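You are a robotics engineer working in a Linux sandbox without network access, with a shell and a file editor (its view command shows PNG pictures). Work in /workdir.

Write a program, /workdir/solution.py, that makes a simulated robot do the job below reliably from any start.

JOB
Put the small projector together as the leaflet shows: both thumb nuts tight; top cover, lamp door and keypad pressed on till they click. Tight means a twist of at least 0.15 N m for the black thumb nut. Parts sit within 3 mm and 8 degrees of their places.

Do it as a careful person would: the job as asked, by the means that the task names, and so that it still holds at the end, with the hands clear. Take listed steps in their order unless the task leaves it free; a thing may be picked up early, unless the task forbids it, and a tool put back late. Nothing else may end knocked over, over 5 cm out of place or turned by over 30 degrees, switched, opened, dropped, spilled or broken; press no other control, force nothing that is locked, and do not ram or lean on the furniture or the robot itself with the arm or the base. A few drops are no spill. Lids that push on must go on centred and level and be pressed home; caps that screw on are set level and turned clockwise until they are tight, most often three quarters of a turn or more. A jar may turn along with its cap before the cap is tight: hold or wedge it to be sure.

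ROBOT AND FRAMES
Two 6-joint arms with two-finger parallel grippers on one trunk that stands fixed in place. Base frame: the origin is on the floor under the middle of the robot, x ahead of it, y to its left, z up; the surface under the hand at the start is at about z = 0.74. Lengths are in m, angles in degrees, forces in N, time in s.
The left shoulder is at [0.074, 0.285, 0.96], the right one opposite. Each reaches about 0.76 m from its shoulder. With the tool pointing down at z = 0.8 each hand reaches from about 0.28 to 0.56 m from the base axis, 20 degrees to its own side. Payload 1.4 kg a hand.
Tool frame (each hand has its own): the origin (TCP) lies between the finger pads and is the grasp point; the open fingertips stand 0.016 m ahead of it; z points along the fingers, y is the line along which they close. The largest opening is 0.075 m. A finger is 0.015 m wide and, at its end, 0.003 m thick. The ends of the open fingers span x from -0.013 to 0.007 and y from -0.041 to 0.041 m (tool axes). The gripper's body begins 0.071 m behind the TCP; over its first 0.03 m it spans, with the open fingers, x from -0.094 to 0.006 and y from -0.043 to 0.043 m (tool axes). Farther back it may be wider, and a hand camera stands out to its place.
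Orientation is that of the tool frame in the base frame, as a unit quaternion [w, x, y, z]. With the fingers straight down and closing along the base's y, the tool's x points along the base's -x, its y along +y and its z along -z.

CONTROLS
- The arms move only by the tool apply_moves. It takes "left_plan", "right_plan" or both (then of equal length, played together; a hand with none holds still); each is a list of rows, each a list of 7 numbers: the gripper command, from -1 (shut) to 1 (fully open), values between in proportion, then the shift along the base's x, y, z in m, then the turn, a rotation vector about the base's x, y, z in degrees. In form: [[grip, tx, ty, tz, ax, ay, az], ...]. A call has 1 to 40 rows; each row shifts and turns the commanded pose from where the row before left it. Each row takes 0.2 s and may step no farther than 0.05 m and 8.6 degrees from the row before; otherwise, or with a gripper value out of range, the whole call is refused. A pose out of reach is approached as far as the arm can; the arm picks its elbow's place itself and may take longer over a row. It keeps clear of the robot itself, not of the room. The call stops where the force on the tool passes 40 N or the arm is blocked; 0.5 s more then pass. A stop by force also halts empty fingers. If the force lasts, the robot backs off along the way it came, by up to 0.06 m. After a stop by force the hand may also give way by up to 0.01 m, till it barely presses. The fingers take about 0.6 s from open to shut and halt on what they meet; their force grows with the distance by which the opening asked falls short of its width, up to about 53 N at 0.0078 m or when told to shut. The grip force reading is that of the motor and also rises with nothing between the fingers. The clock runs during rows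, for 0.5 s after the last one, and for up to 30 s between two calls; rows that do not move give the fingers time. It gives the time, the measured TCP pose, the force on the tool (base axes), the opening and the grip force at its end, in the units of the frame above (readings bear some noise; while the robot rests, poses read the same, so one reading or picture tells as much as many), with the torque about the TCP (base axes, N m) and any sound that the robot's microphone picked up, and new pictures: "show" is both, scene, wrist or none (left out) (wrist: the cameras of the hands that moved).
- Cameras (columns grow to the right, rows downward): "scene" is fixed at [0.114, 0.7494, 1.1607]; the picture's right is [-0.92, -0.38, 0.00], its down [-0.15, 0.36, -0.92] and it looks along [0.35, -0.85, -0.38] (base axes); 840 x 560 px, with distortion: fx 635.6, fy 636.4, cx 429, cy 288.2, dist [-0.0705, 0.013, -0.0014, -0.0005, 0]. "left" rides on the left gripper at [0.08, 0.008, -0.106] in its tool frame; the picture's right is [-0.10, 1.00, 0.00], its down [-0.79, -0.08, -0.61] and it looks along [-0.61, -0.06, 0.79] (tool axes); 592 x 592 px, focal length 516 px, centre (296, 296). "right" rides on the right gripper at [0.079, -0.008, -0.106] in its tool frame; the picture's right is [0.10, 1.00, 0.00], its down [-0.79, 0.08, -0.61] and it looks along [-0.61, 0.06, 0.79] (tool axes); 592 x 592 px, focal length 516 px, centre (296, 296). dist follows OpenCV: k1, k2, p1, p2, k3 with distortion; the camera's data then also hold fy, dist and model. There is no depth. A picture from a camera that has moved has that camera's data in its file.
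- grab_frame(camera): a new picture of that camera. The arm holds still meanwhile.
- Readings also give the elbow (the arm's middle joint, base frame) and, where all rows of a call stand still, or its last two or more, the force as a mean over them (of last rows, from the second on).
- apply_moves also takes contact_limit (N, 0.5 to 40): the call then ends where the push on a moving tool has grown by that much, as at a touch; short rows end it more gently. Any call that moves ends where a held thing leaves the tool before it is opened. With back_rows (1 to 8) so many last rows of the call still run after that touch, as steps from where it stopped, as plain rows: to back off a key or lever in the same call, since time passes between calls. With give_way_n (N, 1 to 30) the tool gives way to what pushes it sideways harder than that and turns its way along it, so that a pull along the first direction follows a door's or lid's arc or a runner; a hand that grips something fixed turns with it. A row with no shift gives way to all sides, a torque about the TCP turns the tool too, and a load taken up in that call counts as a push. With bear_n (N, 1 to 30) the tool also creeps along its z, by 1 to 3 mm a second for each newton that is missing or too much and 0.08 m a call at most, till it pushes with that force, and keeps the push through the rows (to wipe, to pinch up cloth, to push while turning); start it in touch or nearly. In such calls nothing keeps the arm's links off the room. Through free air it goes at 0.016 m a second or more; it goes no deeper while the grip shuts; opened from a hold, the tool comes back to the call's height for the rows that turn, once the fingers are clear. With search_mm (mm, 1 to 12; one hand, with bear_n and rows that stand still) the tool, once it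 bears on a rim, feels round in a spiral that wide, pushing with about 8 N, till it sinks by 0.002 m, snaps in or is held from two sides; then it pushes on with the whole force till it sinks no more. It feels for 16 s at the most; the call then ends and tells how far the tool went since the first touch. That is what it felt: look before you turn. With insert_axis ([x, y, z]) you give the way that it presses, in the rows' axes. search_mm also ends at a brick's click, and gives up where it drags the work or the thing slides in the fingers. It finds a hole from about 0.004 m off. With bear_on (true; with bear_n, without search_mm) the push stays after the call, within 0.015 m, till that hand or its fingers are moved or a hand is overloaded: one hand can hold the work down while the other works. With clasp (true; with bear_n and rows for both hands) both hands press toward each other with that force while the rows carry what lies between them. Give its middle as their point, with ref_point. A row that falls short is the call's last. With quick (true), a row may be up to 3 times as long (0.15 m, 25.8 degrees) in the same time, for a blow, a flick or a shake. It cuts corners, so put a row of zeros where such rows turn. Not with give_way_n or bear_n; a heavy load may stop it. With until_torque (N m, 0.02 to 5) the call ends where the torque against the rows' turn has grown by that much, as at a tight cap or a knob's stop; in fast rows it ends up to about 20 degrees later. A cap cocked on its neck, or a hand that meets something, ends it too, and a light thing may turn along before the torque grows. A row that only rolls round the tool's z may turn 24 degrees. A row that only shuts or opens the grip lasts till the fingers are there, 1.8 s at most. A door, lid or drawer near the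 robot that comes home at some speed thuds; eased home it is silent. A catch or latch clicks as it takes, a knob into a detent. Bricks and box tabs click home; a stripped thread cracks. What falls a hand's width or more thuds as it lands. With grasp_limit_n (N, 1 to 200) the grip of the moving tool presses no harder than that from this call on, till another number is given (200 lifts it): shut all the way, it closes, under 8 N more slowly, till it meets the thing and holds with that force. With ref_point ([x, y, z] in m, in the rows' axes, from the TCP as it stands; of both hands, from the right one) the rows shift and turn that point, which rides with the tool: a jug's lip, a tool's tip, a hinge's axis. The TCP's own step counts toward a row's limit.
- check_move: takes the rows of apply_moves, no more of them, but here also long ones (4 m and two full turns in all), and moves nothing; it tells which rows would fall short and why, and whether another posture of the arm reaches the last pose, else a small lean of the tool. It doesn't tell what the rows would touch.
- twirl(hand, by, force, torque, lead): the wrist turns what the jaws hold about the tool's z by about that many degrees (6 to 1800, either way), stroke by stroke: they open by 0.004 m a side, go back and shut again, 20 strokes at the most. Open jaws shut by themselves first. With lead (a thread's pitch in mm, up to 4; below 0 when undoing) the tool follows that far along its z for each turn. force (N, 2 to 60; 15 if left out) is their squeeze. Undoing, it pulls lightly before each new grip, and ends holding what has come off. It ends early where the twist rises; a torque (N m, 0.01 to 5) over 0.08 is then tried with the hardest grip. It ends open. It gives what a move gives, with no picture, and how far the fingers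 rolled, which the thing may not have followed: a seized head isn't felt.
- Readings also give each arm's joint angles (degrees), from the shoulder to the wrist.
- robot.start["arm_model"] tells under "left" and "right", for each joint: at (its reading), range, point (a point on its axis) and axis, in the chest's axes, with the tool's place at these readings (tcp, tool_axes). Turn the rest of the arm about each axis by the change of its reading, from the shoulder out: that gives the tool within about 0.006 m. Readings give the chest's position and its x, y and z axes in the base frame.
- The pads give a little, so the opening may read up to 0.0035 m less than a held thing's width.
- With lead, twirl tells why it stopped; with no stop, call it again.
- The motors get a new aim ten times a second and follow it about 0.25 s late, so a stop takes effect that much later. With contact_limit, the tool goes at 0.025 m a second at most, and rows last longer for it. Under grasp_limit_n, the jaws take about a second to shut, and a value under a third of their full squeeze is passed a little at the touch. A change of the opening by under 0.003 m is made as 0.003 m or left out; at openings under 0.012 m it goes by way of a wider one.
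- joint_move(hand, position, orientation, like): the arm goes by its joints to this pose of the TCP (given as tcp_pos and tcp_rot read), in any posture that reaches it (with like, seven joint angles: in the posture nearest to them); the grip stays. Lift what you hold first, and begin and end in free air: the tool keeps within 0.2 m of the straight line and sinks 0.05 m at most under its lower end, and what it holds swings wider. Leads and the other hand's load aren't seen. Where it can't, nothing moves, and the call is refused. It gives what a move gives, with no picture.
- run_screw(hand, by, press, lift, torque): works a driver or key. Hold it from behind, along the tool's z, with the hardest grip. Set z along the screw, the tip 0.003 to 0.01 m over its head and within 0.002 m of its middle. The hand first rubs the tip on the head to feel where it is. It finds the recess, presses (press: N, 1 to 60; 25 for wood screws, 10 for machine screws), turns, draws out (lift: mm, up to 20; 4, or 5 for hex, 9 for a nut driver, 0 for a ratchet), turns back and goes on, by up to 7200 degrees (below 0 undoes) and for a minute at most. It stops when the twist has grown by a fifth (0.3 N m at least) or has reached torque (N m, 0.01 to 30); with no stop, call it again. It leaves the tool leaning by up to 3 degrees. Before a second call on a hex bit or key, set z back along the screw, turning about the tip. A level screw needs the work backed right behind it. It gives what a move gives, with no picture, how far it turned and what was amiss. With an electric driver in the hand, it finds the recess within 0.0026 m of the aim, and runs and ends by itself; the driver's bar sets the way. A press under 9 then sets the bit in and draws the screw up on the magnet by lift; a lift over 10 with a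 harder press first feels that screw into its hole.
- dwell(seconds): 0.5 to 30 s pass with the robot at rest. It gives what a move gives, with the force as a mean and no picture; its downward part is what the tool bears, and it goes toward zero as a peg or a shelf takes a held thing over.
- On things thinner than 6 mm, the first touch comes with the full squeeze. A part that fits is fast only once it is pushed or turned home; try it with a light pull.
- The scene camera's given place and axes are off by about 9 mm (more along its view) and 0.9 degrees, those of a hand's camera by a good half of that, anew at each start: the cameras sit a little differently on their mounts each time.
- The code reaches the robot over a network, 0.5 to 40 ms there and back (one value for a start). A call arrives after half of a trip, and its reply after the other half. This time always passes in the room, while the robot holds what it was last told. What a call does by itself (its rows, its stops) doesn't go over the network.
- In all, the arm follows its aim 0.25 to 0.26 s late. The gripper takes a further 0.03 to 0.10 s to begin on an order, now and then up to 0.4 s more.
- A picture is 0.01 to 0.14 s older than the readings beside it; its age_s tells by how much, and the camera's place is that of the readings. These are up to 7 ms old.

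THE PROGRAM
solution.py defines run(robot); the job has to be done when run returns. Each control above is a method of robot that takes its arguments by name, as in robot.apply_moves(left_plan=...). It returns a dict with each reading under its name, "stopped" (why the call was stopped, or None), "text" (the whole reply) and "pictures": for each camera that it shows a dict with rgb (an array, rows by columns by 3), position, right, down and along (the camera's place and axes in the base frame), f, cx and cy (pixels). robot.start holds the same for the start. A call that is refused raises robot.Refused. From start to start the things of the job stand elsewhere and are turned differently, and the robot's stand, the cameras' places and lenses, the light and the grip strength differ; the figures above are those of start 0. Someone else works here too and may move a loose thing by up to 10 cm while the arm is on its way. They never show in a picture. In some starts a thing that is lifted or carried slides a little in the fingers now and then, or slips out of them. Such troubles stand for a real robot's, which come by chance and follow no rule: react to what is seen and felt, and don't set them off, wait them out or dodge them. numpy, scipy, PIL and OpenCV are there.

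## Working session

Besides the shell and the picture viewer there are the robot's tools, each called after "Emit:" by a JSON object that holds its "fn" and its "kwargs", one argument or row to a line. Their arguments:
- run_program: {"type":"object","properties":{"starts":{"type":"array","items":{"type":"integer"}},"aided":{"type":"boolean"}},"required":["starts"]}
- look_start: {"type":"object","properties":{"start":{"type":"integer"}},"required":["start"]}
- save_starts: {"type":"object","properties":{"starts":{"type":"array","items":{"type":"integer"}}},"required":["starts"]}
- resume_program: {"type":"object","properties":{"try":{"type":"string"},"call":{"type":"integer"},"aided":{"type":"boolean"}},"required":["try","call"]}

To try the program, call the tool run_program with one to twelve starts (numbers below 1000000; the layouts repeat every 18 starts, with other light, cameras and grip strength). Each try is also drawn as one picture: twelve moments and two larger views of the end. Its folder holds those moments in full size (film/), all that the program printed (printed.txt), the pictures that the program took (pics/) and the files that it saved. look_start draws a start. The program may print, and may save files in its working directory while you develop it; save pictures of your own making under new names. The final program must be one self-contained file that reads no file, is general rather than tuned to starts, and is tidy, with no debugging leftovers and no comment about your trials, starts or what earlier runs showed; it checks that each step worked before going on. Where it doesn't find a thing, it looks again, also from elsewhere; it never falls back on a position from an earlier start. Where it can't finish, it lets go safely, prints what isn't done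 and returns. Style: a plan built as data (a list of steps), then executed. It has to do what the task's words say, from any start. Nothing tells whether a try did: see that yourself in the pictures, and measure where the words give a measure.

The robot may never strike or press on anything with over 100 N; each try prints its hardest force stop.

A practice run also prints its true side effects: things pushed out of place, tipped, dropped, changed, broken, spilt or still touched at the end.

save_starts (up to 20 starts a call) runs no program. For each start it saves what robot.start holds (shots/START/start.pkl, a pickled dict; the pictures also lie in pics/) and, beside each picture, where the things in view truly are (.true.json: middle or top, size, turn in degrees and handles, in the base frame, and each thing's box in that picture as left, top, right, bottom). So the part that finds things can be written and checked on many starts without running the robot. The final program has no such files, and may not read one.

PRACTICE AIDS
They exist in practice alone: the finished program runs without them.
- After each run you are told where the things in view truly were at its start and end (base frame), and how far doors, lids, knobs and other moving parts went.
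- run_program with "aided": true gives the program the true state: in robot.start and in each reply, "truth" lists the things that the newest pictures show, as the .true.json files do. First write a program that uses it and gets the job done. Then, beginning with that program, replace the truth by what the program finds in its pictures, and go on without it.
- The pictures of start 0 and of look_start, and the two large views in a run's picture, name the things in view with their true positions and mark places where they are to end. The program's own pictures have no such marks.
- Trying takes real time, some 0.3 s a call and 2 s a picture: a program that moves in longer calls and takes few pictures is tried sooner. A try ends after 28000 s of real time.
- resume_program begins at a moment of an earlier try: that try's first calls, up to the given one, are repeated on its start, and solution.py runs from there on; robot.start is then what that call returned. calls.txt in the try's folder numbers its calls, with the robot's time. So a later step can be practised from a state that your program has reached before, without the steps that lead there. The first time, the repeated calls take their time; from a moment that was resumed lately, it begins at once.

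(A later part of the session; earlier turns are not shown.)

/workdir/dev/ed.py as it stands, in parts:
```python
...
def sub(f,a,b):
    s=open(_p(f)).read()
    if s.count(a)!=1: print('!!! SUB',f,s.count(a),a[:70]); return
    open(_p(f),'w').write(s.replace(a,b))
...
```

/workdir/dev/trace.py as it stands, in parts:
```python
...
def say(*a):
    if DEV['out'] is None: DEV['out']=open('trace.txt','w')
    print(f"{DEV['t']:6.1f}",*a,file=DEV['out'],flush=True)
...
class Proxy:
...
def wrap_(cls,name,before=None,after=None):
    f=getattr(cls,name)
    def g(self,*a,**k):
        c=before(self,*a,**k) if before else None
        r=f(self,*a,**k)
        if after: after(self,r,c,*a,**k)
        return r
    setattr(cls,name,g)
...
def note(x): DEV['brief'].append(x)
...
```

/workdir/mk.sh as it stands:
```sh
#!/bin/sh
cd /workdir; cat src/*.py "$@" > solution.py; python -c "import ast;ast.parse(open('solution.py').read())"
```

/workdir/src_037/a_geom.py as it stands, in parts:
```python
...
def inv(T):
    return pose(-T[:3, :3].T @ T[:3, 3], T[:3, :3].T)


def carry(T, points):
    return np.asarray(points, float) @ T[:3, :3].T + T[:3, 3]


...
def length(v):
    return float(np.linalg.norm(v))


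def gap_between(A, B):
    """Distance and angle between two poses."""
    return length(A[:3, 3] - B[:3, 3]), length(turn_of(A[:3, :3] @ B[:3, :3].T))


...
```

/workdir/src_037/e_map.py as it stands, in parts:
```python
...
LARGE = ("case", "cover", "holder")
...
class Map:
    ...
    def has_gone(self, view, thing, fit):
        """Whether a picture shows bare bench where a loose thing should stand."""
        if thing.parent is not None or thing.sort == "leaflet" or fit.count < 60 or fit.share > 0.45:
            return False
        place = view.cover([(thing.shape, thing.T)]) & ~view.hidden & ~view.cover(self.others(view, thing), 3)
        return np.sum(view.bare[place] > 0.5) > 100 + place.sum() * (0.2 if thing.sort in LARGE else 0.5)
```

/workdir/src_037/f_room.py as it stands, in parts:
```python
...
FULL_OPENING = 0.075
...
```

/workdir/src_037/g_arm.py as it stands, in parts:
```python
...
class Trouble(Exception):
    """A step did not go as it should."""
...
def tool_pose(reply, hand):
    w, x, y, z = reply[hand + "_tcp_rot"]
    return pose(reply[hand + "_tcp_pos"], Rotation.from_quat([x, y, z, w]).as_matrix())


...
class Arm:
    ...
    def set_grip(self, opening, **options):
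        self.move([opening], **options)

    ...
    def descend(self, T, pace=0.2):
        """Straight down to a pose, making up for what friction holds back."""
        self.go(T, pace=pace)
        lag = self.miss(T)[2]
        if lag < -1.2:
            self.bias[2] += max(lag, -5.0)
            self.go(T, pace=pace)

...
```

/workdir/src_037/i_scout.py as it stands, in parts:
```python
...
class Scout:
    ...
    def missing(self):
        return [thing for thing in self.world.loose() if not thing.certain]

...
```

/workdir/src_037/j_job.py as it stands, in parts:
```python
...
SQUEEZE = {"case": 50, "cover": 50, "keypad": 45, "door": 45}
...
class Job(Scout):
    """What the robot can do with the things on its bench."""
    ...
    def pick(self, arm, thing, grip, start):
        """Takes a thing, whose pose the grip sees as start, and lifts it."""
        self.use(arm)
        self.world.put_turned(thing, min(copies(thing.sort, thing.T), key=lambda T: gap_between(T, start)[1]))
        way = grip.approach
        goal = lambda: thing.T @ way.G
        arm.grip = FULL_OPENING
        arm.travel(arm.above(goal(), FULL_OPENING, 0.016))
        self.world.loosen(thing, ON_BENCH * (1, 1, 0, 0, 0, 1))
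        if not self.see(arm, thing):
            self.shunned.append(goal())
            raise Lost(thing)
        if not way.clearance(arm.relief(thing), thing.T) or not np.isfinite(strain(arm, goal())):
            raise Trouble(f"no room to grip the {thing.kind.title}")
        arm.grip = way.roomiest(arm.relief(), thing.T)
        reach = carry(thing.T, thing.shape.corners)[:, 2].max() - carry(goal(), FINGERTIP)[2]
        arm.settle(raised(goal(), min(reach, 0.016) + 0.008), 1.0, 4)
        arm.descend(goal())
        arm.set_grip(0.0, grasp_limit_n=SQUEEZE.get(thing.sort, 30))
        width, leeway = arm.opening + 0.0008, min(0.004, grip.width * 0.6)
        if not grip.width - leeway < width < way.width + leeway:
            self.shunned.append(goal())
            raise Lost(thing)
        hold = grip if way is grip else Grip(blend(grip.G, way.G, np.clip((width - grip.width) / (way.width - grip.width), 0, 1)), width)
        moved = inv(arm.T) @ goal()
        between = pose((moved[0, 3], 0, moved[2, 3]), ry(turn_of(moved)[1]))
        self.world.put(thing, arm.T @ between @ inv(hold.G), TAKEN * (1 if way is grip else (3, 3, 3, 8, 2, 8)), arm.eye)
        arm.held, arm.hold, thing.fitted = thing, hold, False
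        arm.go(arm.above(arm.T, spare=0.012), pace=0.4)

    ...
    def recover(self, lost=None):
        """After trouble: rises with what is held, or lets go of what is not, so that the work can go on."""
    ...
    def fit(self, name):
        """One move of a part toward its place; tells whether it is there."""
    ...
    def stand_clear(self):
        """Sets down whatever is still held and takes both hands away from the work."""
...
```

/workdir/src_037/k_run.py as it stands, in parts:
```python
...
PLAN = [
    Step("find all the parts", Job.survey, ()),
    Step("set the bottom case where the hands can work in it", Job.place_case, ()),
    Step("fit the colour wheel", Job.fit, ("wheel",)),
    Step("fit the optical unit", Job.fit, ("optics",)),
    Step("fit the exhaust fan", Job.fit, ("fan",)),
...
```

View /workdir/v/s.jpg

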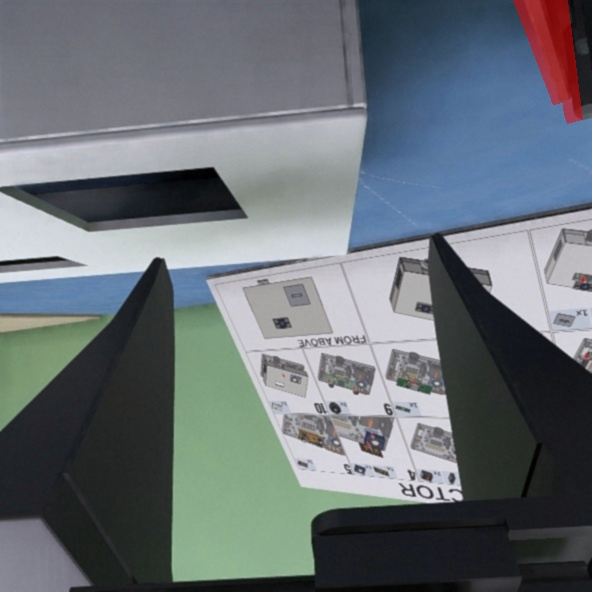

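```bash
cd /workdir && python - <<'E'
exec(open('dev/ed.py').read())
sub('e_map.py','''        if thing.parent is not None or thing.sort == "leaflet" or fit.count < 60 or fit.share > 0.45:
            return False
''','''        ahead = carry(inv(view.camera) @ thing.T, thing.shape.corners)[:, 2].min() > 0
        if thing.parent is not None or thing.sort == "leaflet" or fit.count < 60 or fit.share > 0.45 or not ahead:
            return False
''')
sub('j_job.py','''        arm.descend(goal())
        arm.set_grip(0.0, grasp_limit_n=SQUEEZE.get(thing.sort, 30))
''','''        arm.descend(goal())
        miss = arm.miss(goal())[:3]
        if miss[2] < -2.2 and length(miss) > 4 and len(self.shunned) < 4:
            self.shunned.append(goal())
            raise Trouble(f"the fingers do not get down round the {thing.kind.title}")
        arm.set_grip(0.0, grasp_limit_n=SQUEEZE.get(thing.sort, 30))
''')
E
grep -h -B6 -A14 "TROUBLE.*left the tool" runs/02[5-9]_*/trace.txt runs/03*/trace.txt | grep -E "TROUBLE.*left the|FORGET|PICK|RUMM|^--|INSERT|SET " | cut -c1-100 | head -90
```

```text
1294.8   TROUBLE stopped in row 6 (right hand): the held thing left the tool; the commanded pose is 
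1309.5   TROUBLE stopped in row 6 (right hand): the held thing left the tool; the commanded pose is 
1335.3   PICK nut 2 left at [425.1 159.9] tilt -0 w 22 
--
1694.9   TROUBLE stopped in row 6 (right hand): the held thing left the tool; the commanded pose is 
--
 523.5   INSERT mains right tilt 10
 525.9   TROUBLE stopped in row 3 (right hand): the held thing left the tool; the commanded pose is 
 525.9   FORGET mains
 534.1   PICK mains right at [ 570.2 -363.9] tilt 10 w 26 
 547.6   INSERT mains right tilt 10
--
 304.9   INSERT lamp right tilt 24
 309.1   TROUBLE stopped in row 12 (right hand): the held thing left the tool; the commanded pose is
 309.1   FORGET lamp
 315.7   PICK lamp right at [ 543.6 -531.9] tilt 25 w 46 
 327.4   INSERT lamp right tilt 24
--
 213.3   INSERT optics right tilt 18
 215.1   TROUBLE stopped in row 4 (right hand): the held thing left the tool; the commanded pose is 
 215.1   FORGET optics
 223.3   PICK optics right at [ 547.1 -232.7] tilt 10 w 24 
 240.3   INSERT optics right tilt 9
--
 124.1   PICK ballast right at [ 468.1 -463.6] tilt 10 w 56 
 144.9   TROUBLE stopped in row 4 (right hand): the held thing left the tool; the commanded pose is 
 145.8   FORGET ballast
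 151.6   PICK ballast right at [ 469.5 -460.3] tilt 0 w 56 
 164.0   SET ballast [ 496. -336.] -165 lean 0
--
 381.4   SET blower [ 544. -240.] -165 lean 0
 384.5   TROUBLE stopped in row 7 (right hand): the held thing left the tool; the commanded pose is 
 385.5   FORGET blower
 392.1   PICK blower right at [ 633.7 -212. ] tilt 32 w 46 
 403.4   SET blower [ 544. -264.] -165 lean 0
--
1143.9   SET video [544. -48.] -90 lean 0
1151.9   TROUBLE stopped in row 5 (left hand): the held thing left the tool; the commanded pose is n
1151.9   FORGET video
1159.1   PICK video right at [539.6 -48.7] tilt -10 w 23 
1178.7   INSERT video right tilt -10
--
1754.9   INSERT cover right tilt -20
1758.3   TROUBLE stopped in row 6 (right hand): the held thing left the tool; the commanded pose is 
1758.3   FORGET cover
1766.5   PICK cover right at [481.4 112.8] tilt -10 w 27 
1779.2   INSERT cover right tilt -9
--
 844.6   INSERT spacer 2 right tilt 0
 852.6   TROUBLE stopped in row 34 (right hand): the held thing left the tool; the commanded pose is
 852.6   FORGET spacer 2
 862.6   PICK spacer 2 right at [ 638.4 -144.9] tilt 40 w 24 
 877.2   SET spacer 2 [434.4  42. ] -120 lean 90
```

```bash
cd /workdir && cat src/e_find.py; sed -n 90,161p src/f_room.py
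```

```text
# ---------------------------------------------------- finding things by their looks

# the turns by which a part may come to lie on a side; the slim ones tip over easily
SLIM = {"fan": [rx(90), rx(-90)], **{kind: [rx(90)] for kind in ("wheel", "filter", "speaker", "ballast", "spacer")}}
LYING = {**SLIM, "nut": [rx(90), rx(64.5)], "blower": [rx(90)], "lamp": [rx(90), ry(90)], "optics": [rx(-90), ry(90), ry(-90)]}
INNER, RING = 96, 48


@functools.cache
def stances(kind):
    """The poses in which a thing may rest with its middle over the origin, upright first."""
    poses = []
    for R in (np.eye(3), *LYING.get(kind, ())):
        corners = KINDS[kind].shape.corners @ R.T
        middle = (corners.min(0) + corners.max(0)) / 2
        poses.append(pose((-middle[0], -middle[1], -corners[:, 2].min() * bool(poses)), R))
    return poses


def stance_of(kind, T):
    return max(stances(kind), key=lambda rest: rest[2, :3] @ T[2, :3])


def at_rest(kind, T):
    """The pose near T in which a thing rests flat on the bench."""
    rest = stance_of(kind, T)
    moved = T @ inv(rest)
    return flat(*moved[:2, 3], BENCH, yaw_of(moved)) @ rest


def shades(rgb):
    """Colours as a brightness, two tints, and the leeway of the tints."""
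    r, g, b = np.moveaxis(rgb, -1, 0)
    light = (r + g + b) / 3
    red, blue = (r - g) / (light + 40), (b - g) / (light + 40)
    return np.array([np.log(light + 40), red, blue, 0.085 + 0.35 * np.maximum(np.abs(red), np.abs(blue))])


def alike(found, due):
    """How well shades agree with those that are due."""
    off = ((found[0] - due[0]) / 0.3) ** 2 + ((found[1] - due[1]) ** 2 + (found[2] - due[2]) ** 2) / due[3] ** 2
    return 1 / (1 + off / 2) ** 2


def evenly(items, count):
    return items[np.linspace(0, len(items) - 1, count).astype(int)]


@functools.cache
def sketches(kind, shape, stance, elevation):
    """A thing as seen from -x at each of some yaws: the yaws, points on it and round it, and its shades."""
    rest = stances(kind)[stance]
    period = 360 // KINDS[kind].symmetry if stance == 0 else 180 if kind in SLIM else 360
    yaws = np.arange(0, period, 10 if length(KINDS[kind].size) > 0.1 else 15)
    R = ry(elevation) @ np.array([[0, 0, 1], [-1, 0, 0], [0, -1, 0]])
    camera = pose(carry(rest, KINDS[kind].middle) - R[:, 2] * (0.35 + length(KINDS[kind].size)), R)
    points, colours = [], []
    for yaw in yaws:
        T = flat(0, 0, 0, yaw) @ rest
        seen = carry(inv(camera) @ T, shape.corners)
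        spots = seen[:, :2] / seen[:, 2:]
        step = np.sqrt(np.ptp(spots, axis=0).prod() / 500)
        grid = np.stack(np.meshgrid(*(np.arange(a - 4 * step, b + 4 * step, step) for a, b in zip(spots.min(0), spots.max(0)))), -1)
        rays, depth = grid.reshape(-1, 2), np.full(grid[..., 0].size, 9.0)
        faces = shape.cast(inv(camera) @ T, rays, depth)
        away = cv2.distanceTransform((faces < 0).reshape(grid.shape[:2]).astype(np.uint8), cv2.DIST_L2, 3).ravel()
        inner, ring = evenly(np.flatnonzero(away == 0), INNER), evenly(np.flatnonzero((away > 1.5) & (away < 3.5)), RING)
        nearest = np.r_[inner, inner[np.linalg.norm(rays[ring, None] - rays[inner], axis=2).argmin(1)]]
        points.append(carry(camera, np.c_[rays[np.r_[inner, ring]], np.ones(len(nearest))] * depth[nearest, None]))
        colours.append(lit(shape, T, faces[nearest], rays[nearest], camera))
    return yaws, np.moveaxis(points, -1, 0).astype(np.float32), shades(np.array(colours)).astype(np.float32)


class Finder:
    """Rates poses of things by the colours that a view has on them and round them."""

    def __init__(self, view, hidden, where, bare, level=BENCH):
        self.view, self.level = view, level
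        shown = ~hidden
        shown[[0, -1]], shown[:, [0, -1]] = False, False
        self.layers = np.array([*shades(cv2.GaussianBlur(view.rgb, (0, 0), 1.3))[:3], bare, shown], np.float32).reshape(5, -1)
        self.seeds = (cv2.blur(bare, (5, 5)) < 0.6) & shown & where

    def rate(self, places, headings, points, colours):
        """Scores of sketches, given by their points and shades, at places and turned by headings."""
        c, s = (f(np.radians(headings)).astype(np.float32)[..., None] for f in (np.cos, np.sin))
        x, y, z = points
        px, py, pz = np.moveaxis((places - self.view.camera[:3, 3]).astype(np.float32)[..., None, :], -1, 0)
        x, y, z = px + c * x - s * y, py + s * x + c * y, pz + z
        u, v, w = (a * x + b * y + d * z for a, b, d in self.view.camera[:3, :3].T.astype(np.float32))
        scale = np.float32(self.view.f) / np.maximum(w, np.float32(0.01))
        column, row = (np.clip(a * scale + np.float32(middle + 0.5), 0, size - 1).astype(np.int32)
                       for a, middle, size in zip((u, v), self.view.centre, self.view.size))
        *found, bare, shown = self.layers.take(row * self.view.size[0] + column, 1)
        agreed, n = alike(found, colours), round(x.shape[-1] * INNER / (INNER + RING))
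        inner = ((0.7 * agreed + 0.3 * (1 - bare)) * shown)[..., :n].sum(-1) / (shown[..., :n].sum(-1) + 1e-3)
        ring = (np.maximum(bare, 0.7 * (1 - agreed)) * shown)[..., n:].sum(-1) / (shown[..., n:].sum(-1) + 1e-3)
        share = shown.mean(-1)
        return inner * (0.3 + 0.7 * ring) * np.clip(0.55 + 0.6 * share, 0, 1) * (share > 0.35)

    def sightings(self, kind, shape, stance, least=0.42):
        """The likeliest poses of a thing in this stance, with their scores."""
        view, rest, size = self.view, stances(kind)[stance], KINDS[kind].size
        spacing = np.clip(size[:2].min() / 7, 0.003, 0.03)
        every = max(2, int(spacing * view.f / 1.3 / (view.camera[2, 3] - BENCH)))
        pixels = np.argwhere(self.seeds[::every, ::every])[:, ::-1] * every
        places = view.on_level(pixels, self.level + carry(rest, KINDS[kind].middle)[2])
        sight = places - view.camera[:3, 3]
        headings = np.degrees(np.arctan2(sight[:, 1], sight[:, 0]))
        elevations = np.rint(np.degrees(np.arctan2(-sight[:, 2], np.hypot(sight[:, 0], sight[:, 1]))) / 12).astype(int) * 12
        places[:, 2], rated = self.level, []
        for elevation in np.unique(elevations[elevations > 0]).tolist():
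            k = np.flatnonzero(elevations == elevation)
            yaws, points, colours = sketches(kind, shape, stance, elevation)
            rough = self.rate(places[k, None], headings[k, None], points[..., 4::8], colours[..., 4::8])
            i, j = np.unravel_index(np.argsort(-rough, axis=None)[:400], rough.shape)
            scores = self.rate(places[k[i]], headings[k[i]], points[:, j], colours[:, j])
            rated += [(score, a, yaws[b], points[:, b], colours[:, b]) for score, a, b in zip(scores, k[i], j) if score > 0.8 * least]
        rated.sort(key=lambda item: -item[0])
        found = []
        while rated and len(found) < (10 if size.max() > 0.1 else 5):
            _, k, yaw, points, colours = rated[0]
            place, heading = places[k], headings[k]
            rated = [item for item in rated if length(places[item[1]] - place) > 0.4 * size[:2].max()
                     or abs(wrap(item[2] - yaw, 360 / KINDS[kind].symmetry)) > 40]
            for step in (1, 1, 0.5, 0.5, 0.25):
                moves = (np.indices((3, 3, 3)).reshape(3, -1).T - 1) * step
                tried = place + moves * (spacing, spacing, 0), heading + moves[:, 2] * 4
                scores = self.rate(*tried, points, colours)
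                place, heading = (values[scores.argmax()] for values in tried)
            found.append((float(scores.max()), flat(*place, heading + yaw) @ rest))
        return [item for item in found if item[0] > least]


def as_expected(view, scene):
    """For each pixel, how much it looks as the scene or the bare bench should."""
    rows, columns = np.indices(view.size[::-1])[:, ::2, ::2]
    due = view.draw(np.c_[columns.ravel(), rows.ravel()], scene)[3].reshape(*rows.shape, 3)
    agreed = cv2.dilate(alike(shades(view.rgb[::2, ::2]), shades(due)).astype(np.float32), disc(1))
    return np.maximum(view.bare, cv2.resize(np.minimum(1, 1.6 * agreed), view.size))


def perches(view, kind, T, relief):
    """A pose moved along the line of sight till the thing rests on what is under it: level, and tipped each way."""
    body, middle = box_points(KINDS[kind].shape, 0.004), carry(T, KINDS[kind].middle)
    sight = (middle - view.camera[:3, 3]) / (view.camera[2, 3] - middle[2])
    for R in [np.eye(3)] + [turn(rz(angle)[:, 0] * 22) for angle in range(0, 360, 60)]:
        tipped = pose(middle - R @ middle, R) @ T
        for P in (shifted(tipped, sight * depth) for depth in np.arange(-0.05, 0.04, 0.003)):
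            points = carry(P, body)
            if np.mean(points[:, 2] < relief.layers[0][relief.cells(points)]) > 0.04:
                break
        yield P


def pixels_over(view, shape, T):
    """A grid of pixels over a thing, also beyond the picture, and which of them the hand leaves free."""
    spots = view.project(carry(T, shape.corners))
    step = max(1.0, np.sqrt(np.ptp(spots, axis=0).prod() / 2500))
    pixels = np.stack(np.meshgrid(*(np.arange(a, b, step) for a, b in zip(spots.min(0), spots.max(0)))), -1).reshape(-1, 2)
    column, row = np.clip(np.rint(pixels), 0, np.array(view.size) - 1).astype(int).T
    return pixels, view.inside(pixels) & ~view.hidden[row, column], shades(view.rgb[row, column]), step


def resemblance(view, shape, T, others):
    """How well the picture has a thing's colours at T, how well those of the scene without it, and how much would show."""
    pixels, free, found, _ = pixels_over(view, shape, T)
    _, thing, _, colour = view.draw(pixels, [(shape, T), *others])
    shown = free & (thing == 0)
    agreed = [alike(found, shades(due))[shown].sum() / max(1, shown.sum()) for due in (colour, view.draw(pixels, others)[3])]
    return *agreed, shown.sum() / max(1, np.sum(view.draw(pixels, [(shape, T)])[1] == 0))


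def stands_free(view, shape, T, others):
    """What share of a thing's surroundings in the picture is bench or holder."""
    taken = view.hidden | view.cover([(shape, T), *others], 3)
    ring = view.cover([(shape, T)], 12) & ~taken
    found = shades(view.rgb[ring])
    ground = np.maximum(view.bare[ring], alike(found, shades(np.array(HOLDER_GREY, float))))
    return (np.sum(ground > 0.4) + 1) / (len(ground) + 1)


def preference(view, shape, A, B, others):
    """How clearly the picture favours a thing's pose A over B, judged where the two would look different."""
    pixels, free, found, step = pixels_over(view, shape, A)
    (_, one, _, first), (_, other, _, second) = (view.draw(pixels, [(shape, T), *others]) for T in (A, B))
    telling = free & (one <= 0) & (other <= 0) & (np.abs(first - second).max(1) > 45)
    return np.sum((alike(found, shades(first)) - alike(found, shades(second)))[telling]) / (telling.sum() + 120 / step ** 2)
    CELL, CORNER, SIZE = 0.004, np.array([0.16, -0.72]), (200, 360)
    COARSE = np.s_[3:180:6, 15:-15:6]

    def __init__(self, overview):
        self.points = self.CORNER + np.moveaxis(np.indices(self.SIZE), 0, -1) * self.CELL
        self.ground = np.dstack([self.points, np.full(self.SIZE, BENCH)]).reshape(-1, 3)
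        self.places = self.ground.reshape(*self.SIZE, 3)[self.COARSE].reshape(-1, 3) + (0, 0, 0.01)
        self.votes = np.zeros((2, *self.SIZE))
        shown, bare = self.as_shown(overview, np.zeros(overview.size[::-1], bool))
        _, parts, stats, _ = cv2.connectedComponentsWithStats(cv2.morphologyEx(bare, cv2.MORPH_OPEN, disc(2)))
        top = cv2.findNonZero((parts * (stats[parts, 4] > 0.02 * stats[1:, 4].max()) > 0).astype(np.uint8))
        self.top = cv2.fillConvexPoly(np.zeros(self.SIZE, np.uint8), cv2.boxPoints(cv2.minAreaRect(top)).astype(np.int32), 1)
        taken = cv2.morphologyEx(cv2.erode(self.top, disc(3)) & shown & (1 - bare), cv2.MORPH_OPEN, disc(1))
        first_row = top[..., 1].min()
        self.top[first_row:] |= 1 - shown[first_row:]
        self.possible = cv2.dilate(self.top, disc(10))
        self.possible[0] = 0
        self.promise = np.maximum(cv2.dilate(taken, disc(6)), 0.2 * cv2.dilate(self.top, disc(4)))

    def as_shown(self, view, hidden):
        """The cells that a view shows, and those that it shows bare."""
        seen = carry(inv(view.camera), self.ground)
        pixels = view.pixels(seen)
        column, row = np.clip(np.rint(pixels), 0, np.array(view.size) - 1).astype(int).T
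        shown = view.inside(pixels, 3) & (seen[:, 2] > 0.05) & ~hidden[row, column]
        return np.array([shown, shown & (view.bare[row, column] > 0.5)], np.uint8).reshape(2, *self.SIZE)

    def note(self, view, scene):
        self.votes += self.as_shown(view, view.hidden | view.cover(scene, 8))

    def is_free(self, spot, views, scene):
        """Whether the views show nothing but the scene on these cells; notes what else they show."""
        odd = np.zeros(self.SIZE, np.uint8)
        for view in views:
            shown, bare = self.as_shown(view, view.hidden | view.cover(scene, 10))
            odd |= cv2.morphologyEx(shown - bare, cv2.MORPH_OPEN, disc(1)) & spot
        if odd.sum() > 10:
            self.block(cv2.dilate(odd, disc(4)))
        return odd.sum() <= 10

    def block(self, cells):
        self.votes[0] += 50 * cells

    def cells(self, points):
        index = np.clip(np.rint((points[..., :2] - self.CORNER) / self.CELL).astype(int), 0, np.array(self.SIZE) - 1)
        return index[..., 0], index[..., 1]

    def covered(self, scene):
        grid = np.zeros(self.SIZE, np.uint8)
        for shape, T in scene:
            x, y = self.cells(carry(T, shape.corners))
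            cv2.fillConvexPoly(grid, cv2.convexHull(np.c_[y, x].astype(np.int32)), 1)
        return grid

    def leaflet_pose(self, scene):
        """The leaflet's foot is where a wide stretch that is not bare begins behind the things."""
        taken = np.sign(self.votes[0] - 2 * self.votes[1]) * cv2.erode(self.top, disc(8))
        taken = np.where(self.covered(scene), -1, taken).astype(np.float32)
        offsets, best = np.moveaxis(np.mgrid[-35:36, -65:66], 0, -1) * self.CELL, []
        for yaw in range(-15, 16, 3):
            x, y = np.moveaxis(offsets @ rz(yaw)[:2, :2], -1, 0)
            pattern = (np.abs(y) < 0.22) * (x > -0.02) * (x < 0.06) * np.sign(x)
            scores = cv2.filter2D(taken, -1, pattern.astype(np.float32), borderType=cv2.BORDER_CONSTANT)
            scores[self.points[..., 0] < 0.5] = -np.inf
            best.append((scores.max(), flat(*self.points.reshape(-1, 2)[scores.argmax()], BENCH, yaw)))
        return max(best, key=lambda item: item[0])[1]

    def room(self, scene=()):
        """For each cell, how far it is from the bench's edge and from these things."""
        bare = (self.votes[1] > 0.55 * self.votes[0]).astype(np.uint8)
        bare = np.where(self.votes[0] > 0, cv2.morphologyEx(bare, cv2.MORPH_CLOSE, disc(1)), cv2.morphologyEx(bare, cv2.MORPH_CLOSE, disc(12)))
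        return cv2.distanceTransform(np.pad(bare & (1 - self.covered(scene)), 1), cv2.DIST_L2, 5)[1:-1, 1:-1] * self.CELL
```

```bash
cd /workdir && cat > dev/drop.py <<'E'

# ======== practice only: lets parts go in mid-carry to exercise the recovery
import random
RNG=random.Random()
DROP=dict(due=None,count=collections.Counter(),p=0.45)
def before_travel(arm,T,*a):
    if arm.held is not None and arm.held.sort not in LARGE and DROP['count'][arm.held.name]<1 and gap_between(arm.T,T)[0]>0.05 and RNG.random()<DROP['p']:
        DROP['due']=(arm,RNG.uniform(0.15,1.0))
wrap_(Arm,'travel',before=before_travel)
_ga=Proxy.__getattr__
def ga_(s,n):
    f=_ga(s,n)
    if n!='apply_moves' or DROP['due'] is None: return f
    def call(**k):
        arm,share=DROP['due']; DROP['due']=None; key=arm.hand+'_plan'; rows=[list(r) for r in k[key]]; i=max(1,int(share*len(rows))-3)
        rows=rows[:i+3]
        for r in rows[i:]: r[0]=min(1.0,2*(arm.opening+0.005)/FULL_OPENING-1)
        f(**{key:rows}); f(**{key:[[rows[-1][0],0,0,0,0,0,0]]*2}); o=dict(f(**{key:[[-1,0,0,0,0,0,0]]})); o['stopped']='the held thing left the tool'
        DROP['count'][arm.held.name]+=1; say('  DROPPED',arm.held.name,'%.2f'%share,tool_pose(o,arm.hand)[:3,3]*1000); note('D')
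        return o
    return call
Proxy.__getattr__=ga_
_carry2=carry_out
def carry_out(job,step):
    if step in PLAN and PLAN.index(step)==0: RNG.seed(int(job.robot.start['left_tcp_pos'][0]*1e4+job.robot.start['right_tcp_pos'][1]*1e7))
    if step in PLAN and (step.action is Job.tighten or PLAN.index(step)>16): return None
    why=_carry2(job,step)
    if why and step in PLAN:
        print('FAILED',step.words,why); say('FAILED',step.words,why); DROP['fails']=DROP.get('fails',0)+1
        if DROP['fails']<2:
            try: job.recover(); job.stand_clear()
            except Exception as e: say('cleanup',e)
            for t in job.missing(): t.searches=9
            return None
    return why
ATTEMPTS=12
E
./mk.sh dev/trace.py dev/drop.py && rm -rf src_038 && cp -r src src_038
```

```text
(no output)
```

Emit:
{"fn": "run_program", "kwargs": {
  "starts": [2,3,4,5,8,10,11,12],
  "aided": true
}}

```text
start 2: the program ran to its end; ended at 1620 s after 1083 calls; force stops 0; side effects: none; picture: runs/038_start2/film.png
truly, at the start (base frame, m): projector bottom case middle [0.545, -0.1, 0.764], turned -90.0 degrees; optical unit middle [0.699, -0.087, 0.761], turned 41.0 degrees; colour wheel cassette middle [0.447, -0.358, 0.771], turned 3.0 degrees; lamp cartridge middle [0.401, -0.574, 0.764], turned -111.0 degrees; exhaust fan middle [0.407, -0.226, 0.765], turned 28.0 degrees; lamp blower middle [0.603, -0.474, 0.748], turned 122.0 degrees; ballast card middle [0.732, -0.295, 0.758], turned -15.0 degrees; mains board middle [0.567, -0.352, 0.752], turned 7.0 degrees; small loudspeaker middle [0.534, -0.232, 0.755], turned 1.0 degrees; pleated filter middle [0.443, -0.274, 0.769], turned 3.0 degrees; video board middle [0.508, 0.1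, 0.748], turned -109.0 degrees; board spacer middle [0.409, -0.078, 0.752], turned -41.0 degrees; board spacer middle [0.529, -0.284, 0.752], turned 72.0 degrees; black thumb nut middle [0.406, -0.03, 0.749], turned -151.0 degrees; black thumb nut middle [0.416, 0.272, 0.749], turned -77.0 degrees; projector top cover middle [0.685, 0.142, 0.761], turned -81.0 degrees
truly, at the end (base frame, m): projector bottom case middle [0.438, -0.078, 0.764], turned 91.0 degrees; optical unit middle [0.484, -0.043, 0.769], turned 91.0 degrees; colour wheel cassette middle [0.466, -0.086, 0.771], turned -179.0 degrees; lamp cartridge middle [0.473, -0.124, 0.772], turned 91.0 degrees; exhaust fan middle [0.469, -0.166, 0.773], turned -179.0 degrees; lamp blower middle [0.411, -0.145, 0.756], turned 1.0 degrees; ballast card middle [0.376, -0.139, 0.766], turned 91.0 degrees; mains board middle [0.402, -0.059, 0.76], turned 91.0 degrees; small loudspeaker middle [0.43, -0.575, 0.758], turned -46.0 degrees; pleated filter middle [0.465, 0.01, 0.769], turned -179.0 degrees; video board middle [0.402, -0.059, 0.786], turned -89.0 degrees; board spacer middle [0.401, -0.007, 0.766], turned -64.0 degrees; board spacer middle [0.403, -0.11, 0.766], turned -90.0 degrees; black thumb nut middle [0.402, -0.11, 0.794], turned 88.0 degrees; black thumb nut middle [0.401, -0.007, 0.794], turned -126.0 degrees; projector top cover middle [0.685, 0.142, 0.761], turned -81.0 degrees
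FAILED fit the loudspeaker the loudspeaker is not where it was
The projector is put together.
 0:12v 1:hDTgFhhh 3:hDTgFFUhTgF 4:DTgF 6:h 7:h 8:DTgFFU 10:DTgFhTgFTgFTgFTgFTgFTgFTgFTgFTgFT 11:DTgFT | step 99 real 1569 cpu 151

start 3: the program ran to its end; ended at 2017 s after 1369 calls; force stops 0; side effects: none; picture: runs/038_start3/film.png
truly, at the start (base frame, m): projector bottom case middle [0.575, -0.094, 0.764], turned -89.0 degrees; optical unit middle [0.674, -0.269, 0.761], turned 61.0 degrees; colour wheel cassette middle [0.411, -0.353, 0.771], turned 2.0 degrees; lamp cartridge middle [0.521, -0.295, 0.764], turned 138.0 degrees; exhaust fan middle [0.564, -0.382, 0.765], turned -15.0 degrees; lamp blower middle [0.609, -0.511, 0.748], turned 108.0 degrees; ballast card middle [0.388, -0.518, 0.758], turned 4.0 degrees; mains board middle [0.726, -0.388, 0.752], turned 30.0 degrees; small loudspeaker middle [0.382, -0.193, 0.755], turned -139.0 degrees; pleated filter middle [0.408, -0.269, 0.769], turned 2.0 degrees; video board middle [0.505, 0.127, 0.748], turned 105.0 degrees; board spacer middle [0.37, -0.148, 0.752], turned 113.0 degrees; board spacer middle [0.436, -0.097, 0.752], turned 178.0 degrees; black thumb nut middle [0.694, -0.154, 0.749], turned 49.0 degrees; black thumb nut middle [0.373, -0.008, 0.749], turned -68.0 degrees; projector top cover middle [0.7, 0.224, 0.761], turned -4.0 degrees
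truly, at the end (base frame, m): projector bottom case middle [0.488, -0.099, 0.764], turned 134.0 degrees; optical unit middle [0.496, -0.042, 0.769], turned 134.0 degrees; colour wheel cassette middle [0.513, -0.086, 0.771], turned 45.0 degrees; lamp cartridge middle [0.544, -0.109, 0.772], turned -45.0 degrees; exhaust fan middle [0.571, -0.142, 0.773], turned -135.0 degrees; lamp blower middle [0.514, -0.167, 0.756], turned 135.0 degrees; ballast card middle [0.485, -0.186, 0.766], turned -46.0 degrees; mains board middle [0.448, -0.111, 0.76], turned -46.0 degrees; small loudspeaker middle [0.399, -0.061, 0.763], turned -134.0 degrees; pleated filter middle [0.451, -0.01, 0.78], turned 40.0 degrees; video board middle [0.532, 0.11, 0.748], turned 113.0 degrees; board spacer middle [0.411, -0.074, 0.766], turned -16.0 degrees; black thumb nut middle [0.694, -0.154, 0.749], turned 49.0 degrees; black thumb nut middle [0.373, -0.008, 0.749], turned -68.0 degrees; projector top cover middle [0.7, 0.224, 0.761], turned -4.0 degrees; keypad middle [0.48, -0.552, 0.746], turned -105.0 degrees
FAILED fit the filter the filter is not where it was
FAILED put on the video board the video board is nowhere to be seen
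Could not put on the video board: the video board is nowhere to be seen. Neither this nor the 10 steps after it are done.
 0:15v 1:hhh 3:h 4:DTgFhh 5:DTgF 6:h 7:DTgF 8:hDTgF 9:DTgFTgFgTFTgFTgFTgFTgFxxxxxxxxxxxxxxxxxxxxxxTxxxxxxNTgFUTgFUT 13:gDTgFUF | step 99 real 2019 cpu 254

start 4: the program ran to its end; ended at 1549 s after 1104 calls; force stops 0; side effects: none; picture: runs/038_start4/film.png
truly, at the start (base frame, m): projector bottom case middle [0.561, -0.085, 0.764], turned 90.0 degrees; optical unit middle [0.416, -0.179, 0.761], turned -124.0 degrees; colour wheel cassette middle [0.425, -0.355, 0.771], turned 0.0 degrees; lamp cartridge middle [0.585, -0.321, 0.764], turned -121.0 degrees; exhaust fan middle [0.541, -0.485, 0.765], turned 80.0 degrees; lamp blower middle [0.68, -0.294, 0.748], turned 91.0 degrees; ballast card middle [0.487, -0.517, 0.758], turned 102.0 degrees; mains board middle [0.746, -0.39, 0.752], turned 10.0 degrees; small loudspeaker middle [0.363, -0.307, 0.755], turned 93.0 degrees; pleated filter middle [0.425, -0.271, 0.769], turned 0.0 degrees; video board middle [0.51, 0.119, 0.748], turned 73.0 degrees; board spacer middle [0.715, -0.141, 0.752], turned -147.0 degrees; board spacer middle [0.424, -0.082, 0.752], turned -9.0 degrees; black thumb nut middle [0.534, 0.225, 0.749], turned -50.0 degrees; black thumb nut middle [0.377, 0.13, 0.749], turned 120.0 degrees; projector top cover middle [0.652, 0.228, 0.761], turned -93.0 degrees
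truly, at the end (base frame, m): projector bottom case middle [0.483, -0.104, 0.764], turned 105.0 degrees; optical unit middle [0.519, -0.059, 0.769], turned 105.0 degrees; colour wheel cassette middle [0.512, -0.105, 0.771], turned 15.0 degrees; lamp cartridge middle [0.528, -0.14, 0.772], turned 105.0 degrees; exhaust fan middle [0.535, -0.181, 0.773], turned -165.0 degrees; lamp blower middle [0.474, -0.175, 0.756], turned 105.0 degrees; ballast card middle [0.438, -0.179, 0.766], turned -75.0 degrees; mains board middle [0.444, -0.094, 0.76], turned 105.0 degrees; small loudspeaker middle [0.425, -0.026, 0.763], turned 15.0 degrees; pleated filter middle [0.487, -0.012, 0.769], turned 15.0 degrees; video board middle [0.443, -0.094, 0.786], turned 105.0 degrees; board spacer middle [0.43, -0.044, 0.766], turned -150.0 degrees; black thumb nut middle [0.452, 0.068, 0.749], turned -119.0 degrees; black thumb nut middle [0.43, -0.044, 0.794], turned 110.0 degrees; projector top cover middle [0.652, 0.228, 0.761], turned -93.0 degrees; lamp door middle [0.409, 0.325, 0.749], turned -84.0 degrees
FAILED put on the first thumb nut the thumb nut is not where it was
The projector is put together.
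 0:13v 1:gTFhDTgFhhh 5:DTgF 6:h 7:DTgFhhxx 8:hDTgF 10:DTgF 11:DTgF 12:hTgF 13:DTgFFUh 14:hDTgFTgFTgFTgFTgFTgFTgFTgFTgFTgFTgFhT | step 99 real 1461 cpu 132

start 5: the program ran to its end; ended at 2223 s after 1565 calls; force stops 0; side effects: none; picture: runs/038_start5/film.png
truly, at the start (base frame, m): projector bottom case middle [0.545, 0.0, 0.764], turned -90.0 degrees; optical unit middle [0.686, 0.002, 0.761], turned 25.0 degrees; colour wheel cassette middle [0.42, -0.27, 0.771], turned 1.0 degrees; lamp cartridge middle [0.648, -0.417, 0.764], turned -163.0 degrees; exhaust fan middle [0.549, -0.408, 0.765], turned -81.0 degrees; lamp blower middle [0.532, -0.267, 0.748], turned 179.0 degrees; ballast card middle [0.436, -0.477, 0.758], turned -96.0 degrees; mains board middle [0.409, -0.092, 0.752], turned -75.0 degrees; small loudspeaker middle [0.699, -0.139, 0.755], turned 28.0 degrees; pleated filter middle [0.417, -0.186, 0.769], turned 1.0 degrees; video board middle [0.449, 0.2, 0.748], turned -71.0 degrees; board spacer middle [0.414, 0.064, 0.752], turned 154.0 degrees; board spacer middle [0.487, 0.323, 0.752], turned -93.0 degrees; black thumb nut middle [0.515, -0.143, 0.749], turned 163.0 degrees; black thumb nut middle [0.364, 0.218, 0.749], turned -112.0 degrees; projector top cover middle [0.609, 0.252, 0.761], turned -89.0 degrees
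truly, at the end (base frame, m): 
FAILED fit the mains board the mains board is nowhere to be seen
FAILED put on the first thumb nut the thumb nut is not where it was
Could not put on the first thumb nut: the thumb nut is not where it was. Neither this nor the 9 steps after it are done.
 0:13v 1:hDTgFFhFFhFFhFFhF 2:FFF 3:FFFhFFF 4:FFF 5:FFFhDTgFFF 6:FFFDTgFFF 7:FFF 8:FFUgTFFT 9:FFF 10:FFFhDTgFFFhFFFhFFF 11:FFFDTgFFFhFFFhFFF 12:FFFDTgFFUF 13:FFFDTgFFF 14:FFFDTgFFFTgFFFTgFFFTgFFFTgFFFTgFFFTgFFFTgFFFTgFFFTgFFFTgFFF | step 99 real 1954 cpu 218

start 8: the program ran to its end; ended at 1808 s after 1245 calls; force stops 0; side effects: mini nut1 on the floor; picture: runs/038_start8/film.png
truly, at the start (base frame, m): projector bottom case middle [0.545, -0.023, 0.764], turned -90.0 degrees; optical unit middle [0.549, -0.211, 0.761], turned -160.0 degrees; colour wheel cassette middle [0.423, -0.27, 0.771], turned -2.0 degrees; lamp cartridge middle [0.546, -0.327, 0.764], turned 177.0 degrees; exhaust fan middle [0.423, -0.228, 0.773], turned 32.0 degrees; lamp blower middle [0.659, -0.194, 0.748], turned 79.0 degrees; ballast card middle [0.703, -0.417, 0.758], turned 170.0 degrees; mains board middle [0.491, -0.483, 0.752], turned -108.0 degrees; small loudspeaker middle [0.425, -0.067, 0.755], turned 136.0 degrees; pleated filter middle [0.426, -0.186, 0.769], turned -2.0 degrees; video board middle [0.446, 0.198, 0.748], turned -104.0 degrees; board spacer middle [0.444, 0.066, 0.752], turned 23.0 degrees; board spacer middle [0.41, -0.023, 0.752], turned 108.0 degrees; black thumb nut middle [0.398, 0.058, 0.749], turned 105.0 degrees; black thumb nut middle [0.38, 0.234, 0.749], turned 172.0 degrees; projector top cover middle [0.598, 0.249, 0.761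], turned -88.0 degrees
truly, at the end (base frame, m): projector bottom case middle [0.458, -0.509, 0.764], turned 88.0 degrees; optical unit middle [0.505, -0.475, 0.769], turned 88.0 degrees; colour wheel cassette middle [0.518, -0.28, 0.744], turned 90.0 degrees; lamp cartridge middle [0.49, -0.556, 0.772], turned 88.0 degrees; exhaust fan middle [0.484, -0.598, 0.773], turned 178.0 degrees; lamp blower middle [0.427, -0.574, 0.756], turned -2.0 degrees; ballast card middle [0.392, -0.566, 0.766], turned 88.0 degrees; mains board middle [0.422, -0.487, 0.76], turned 88.0 degrees; small loudspeaker middle [0.425, -0.418, 0.763], turned -2.0 degrees; pleated filter middle [0.488, -0.422, 0.769], turned -2.0 degrees; video board middle [0.422, -0.487, 0.786], turned -92.0 degrees; black thumb nut middle [0.421, -0.539, 0.794], turned 16.0 degrees; projector top cover middle [0.598, 0.249, 0.761], turned -88.0 degrees; lamp door middle [0.463, 0.391, 0.749], turned -99.0 degrees; keypad middle [0.661, 0.089, 0.746], turned 23.0 degrees; slotted module holder middle [0.422, -0.27, 0.748], turned -92.0 degrees
FAILED fit the colour wheel no grip reaches the colour wheel
FAILED put on the second thumb nut the thumb nut is nowhere to be seen
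Could not put on the second thumb nut: the thumb nut is nowhere to be seen. Neither this nor the 7 steps after it are done.
 0:15v 1:hDTgFhh 2:DTgFFURTRTRTRTRTRTRTRTRTRTRT 3:DTgFU 4:h 6:gTFDTgF 7:hDTgF 10:DTgFTgFTgFTgFTgFhhN 13:hDTgF 16:hDTgFF | step 99 real 1777 cpu 251

start 10: the program ran to its end; ended at 1076 s after 712 calls; force stops 0; side effects: none; picture: runs/038_start10/film.png
truly, at the start (base frame, m): projector bottom case middle [0.445, -0.05, 0.764], turned -90.0 degrees; optical unit middle [0.444, -0.214, 0.761], turned -88.0 degrees; colour wheel cassette middle [0.331, -0.294, 0.771], turned 0.0 degrees; lamp cartridge middle [0.568, -0.22, 0.764], turned 42.0 degrees; exhaust fan middle [0.305, -0.457, 0.765], turned -8.0 degrees; lamp blower middle [0.318, -0.109, 0.748], turned -55.0 degrees; ballast card middle [0.474, -0.324, 0.758], turned 32.0 degrees; mains board middle [0.414, -0.52, 0.752], turned 99.0 degrees; small loudspeaker middle [0.563, -0.328, 0.755], turned -65.0 degrees; pleated filter middle [0.33, -0.21, 0.769], turned 0.0 degrees; video board middle [0.579, -0.006, 0.748], turned 85.0 degrees; board spacer middle [0.387, 0.088, 0.752], turned 98.0 degrees; board spacer middle [0.369, 0.167, 0.752], turned -121.0 degrees; black thumb nut middle [0.323, 0.031, 0.749], turned 172.0 degrees; black thumb nut middle [0.347, 0.307, 0.749], turned 65.0 degrees; projector top cover middle [0.542, 0.188, 0.761], turned 85.0 degrees
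truly, at the end (base frame, m): projector bottom case middle [0.382, -0.077, 0.764], turned -1.0 degrees; optical unit middle [0.416, -0.124, 0.769], turned -1.0 degrees; colour wheel cassette middle [0.374, -0.105, 0.771], turned -91.0 degrees; lamp cartridge middle [0.336, -0.11, 0.772], turned -1.0 degrees; exhaust fan middle [0.294, -0.105, 0.773], turned 89.0 degrees; lamp blower middle [0.317, -0.047, 0.756], turned 89.0 degrees; ballast card middle [0.324, -0.013, 0.766], turned -1.0 degrees; mains board middle [0.403, -0.041, 0.76], turned 179.0 degrees; small loudspeaker middle [0.473, -0.042, 0.763], turned -91.0 degrees; pleated filter middle [0.47, -0.106, 0.769], turned -91.0 degrees; video board middle [0.403, -0.042, 0.786], turned 179.0 degrees; board spacer middle [0.352, -0.04, 0.766], turned -9.0 degrees; black thumb nut middle [0.455, -0.042, 0.794], turned 42.0 degrees; black thumb nut middle [0.352, -0.04, 0.794], turned -100.0 degrees; projector top cover middle [0.542, 0.188, 0.761], turned 85.0 degrees; lamp door middle [0.426, 0.391, 0.749], turned 148.0 degrees
The projector is put together.
 0:15v 1:hDTgFFhF 2:FFFDTgFFF 3:FFF 4:FFF 5:FFF 6:FFU 11:DTgF 13:hDTgFxx | step 99 real 1105 cpu 104

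start 11: the program ran to its end; ended at 1484 s after 979 calls; force stops 1, the hardest at 42 N; side effects: mini ballast on the floor; picture: runs/038_start11/film.png
truly, at the start (base frame, m): projector bottom case middle [0.607, -0.149, 0.764], turned -160.0 degrees; optical unit middle [0.677, -0.541, 0.761], turned 29.0 degrees; colour wheel cassette middle [0.425, -0.355, 0.771], turned 0.0 degrees; lamp cartridge middle [0.578, -0.523, 0.764], turned 23.0 degrees; exhaust fan middle [0.427, -0.511, 0.765], turned -163.0 degrees; lamp blower middle [0.644, -0.431, 0.748], turned 1.0 degrees; ballast card middle [0.362, -0.457, 0.758], turned 133.0 degrees; mains board middle [0.633, -0.312, 0.752], turned 89.0 degrees; small loudspeaker middle [0.531, -0.445, 0.755], turned -14.0 degrees; pleated filter middle [0.425, -0.271, 0.769], turned 0.0 degrees; video board middle [0.382, 0.091, 0.748], turned -100.0 degrees; board spacer middle [0.371, -0.227, 0.752], turned -20.0 degrees; board spacer middle [0.386, -0.108, 0.752], turned -157.0 degrees; black thumb nut middle [0.36, 0.218, 0.749], turned -151.0 degrees; black thumb nut middle [0.445, 0.332, 0.749], turned 145.0 degrees; projector top cover middle [0.631, 0.148, 0.761], turned -6.0 degrees
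truly, at the end (base frame, m): projector bottom case middle [0.48, -0.098, 0.764], turned 105.0 degrees; optical unit middle [0.516, -0.053, 0.769], turned 105.0 degrees; colour wheel cassette middle [0.509, -0.099, 0.771], turned -165.0 degrees; lamp cartridge middle [0.525, -0.133, 0.772], turned -75.0 degrees; exhaust fan middle [0.532, -0.175, 0.773], turned -165.0 degrees; lamp blower middle [0.592, -0.394, 0.748], turned 57.0 degrees; mains board middle [0.633, -0.312, 0.752], turned 89.0 degrees; small loudspeaker middle [0.554, -0.458, 0.746], turned -19.0 degrees; video board middle [0.382, 0.091, 0.748], turned -100.0 degrees; board spacer middle [0.371, -0.227, 0.752], turned -20.0 degrees; board spacer middle [0.546, -0.331, 0.752], turned 128.0 degrees; black thumb nut middle [0.36, 0.218, 0.749], turned -151.0 degrees; black thumb nut middle [0.445, 0.332, 0.749], turned 145.0 degrees; projector top cover middle [0.631, 0.148, 0.761], turned -6.0 degrees; lamp door middle [0.547, 0.298, 0.749], turned -33.0 degrees; keypad middle [0.421, -0.584, 0.746], turned 108.0 degrees
FAILED fit the blower stopped in row 3 (right hand): the force on the tool passed its limit at 42 N (the readings are from after the stop); the commanded pose is now the measured one
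FAILED fit the ballast card the ballast card is nowhere to be seen
Could not fit the ballast card: the ballast card is nowhere to be seen. Neither this nor the 16 steps after it are done.
 0:14v 1:hDTgFhh 3:gTFhDTgFh 5:h 6:hDTgFFURRRTRgFRRRTRRRT 7:DTgFF | step 99 real 1374 cpu 198

start 12: the program ran to its end; ended at 1367 s after 918 calls; force stops 0; side effects: none; picture: runs/038_start12/film.png
truly, at the start (base frame, m): projector bottom case middle [0.522, -0.073, 0.764], turned 0.0 degrees; optical unit middle [0.48, -0.29, 0.761], turned -63.0 degrees; colour wheel cassette middle [0.359, -0.352, 0.771], turned -2.0 degrees; lamp cartridge middle [0.35, -0.202, 0.764], turned -5.0 degrees; exhaust fan middle [0.647, -0.315, 0.765], turned -43.0 degrees; lamp blower middle [0.496, -0.456, 0.748], turned -163.0 degrees; ballast card middle [0.484, -0.369, 0.758], turned -14.0 degrees; mains board middle [0.641, -0.222, 0.752], turned -109.0 degrees; small loudspeaker middle [0.377, -0.536, 0.755], turned 7.0 degrees; pleated filter middle [0.362, -0.268, 0.769], turned -2.0 degrees; video board middle [0.43, 0.088, 0.748], turned -58.0 degrees; board spacer middle [0.561, -0.183, 0.752], turned 31.0 degrees; board spacer middle [0.354, -0.079, 0.752], turned 124.0 degrees; black thumb nut middle [0.336, 0.036, 0.749], turned 159.0 degrees; black thumb nut middle [0.321, 0.115, 0.749], turned 10.0 degrees; projector top cover middle [0.593, 0.174, 0.761], turned 83.0 degrees
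truly, at the end (base frame, m): projector bottom case middle [0.426, 0.002, 0.764], turned 119.0 degrees; optical unit middle [0.449, 0.055, 0.769], turned 119.0 degrees; colour wheel cassette middle [0.454, 0.009, 0.771], turned -151.0 degrees; lamp cartridge middle [0.477, -0.022, 0.772], turned 119.0 degrees; exhaust fan middle [0.494, -0.06, 0.773], turned -151.0 degrees; lamp blower middle [0.433, -0.069, 0.756], turned 119.0 degrees; ballast card middle [0.399, -0.081, 0.766], turned -61.0 degrees; mains board middle [0.384, 0.003, 0.76], turned 119.0 degrees; small loudspeaker middle [0.351, 0.064, 0.763], turned -151.0 degrees; pleated filter middle [0.407, 0.093, 0.769], turned 29.0 degrees; video board middle [0.384, 0.003, 0.786], turned -61.0 degrees; board spacer middle [0.359, 0.048, 0.766], turned -153.0 degrees; black thumb nut middle [0.359, 0.048, 0.794], turned 23.0 degrees; black thumb nut middle [0.409, -0.042, 0.794], turned 142.0 degrees; projector top cover middle [0.593, 0.174, 0.761], turned 83.0 degrees; lamp door middle [0.389, 0.314, 0.749], turned 122.0 degrees
The projector is put together.
 0:14v 1:hhh 2:TgFDTgFFUgTFFUh 4:h 6:DTgF 8:hDTgF 9:x 13:DTgF 16:DTgF | step 99 real 1326 cpu 133
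```

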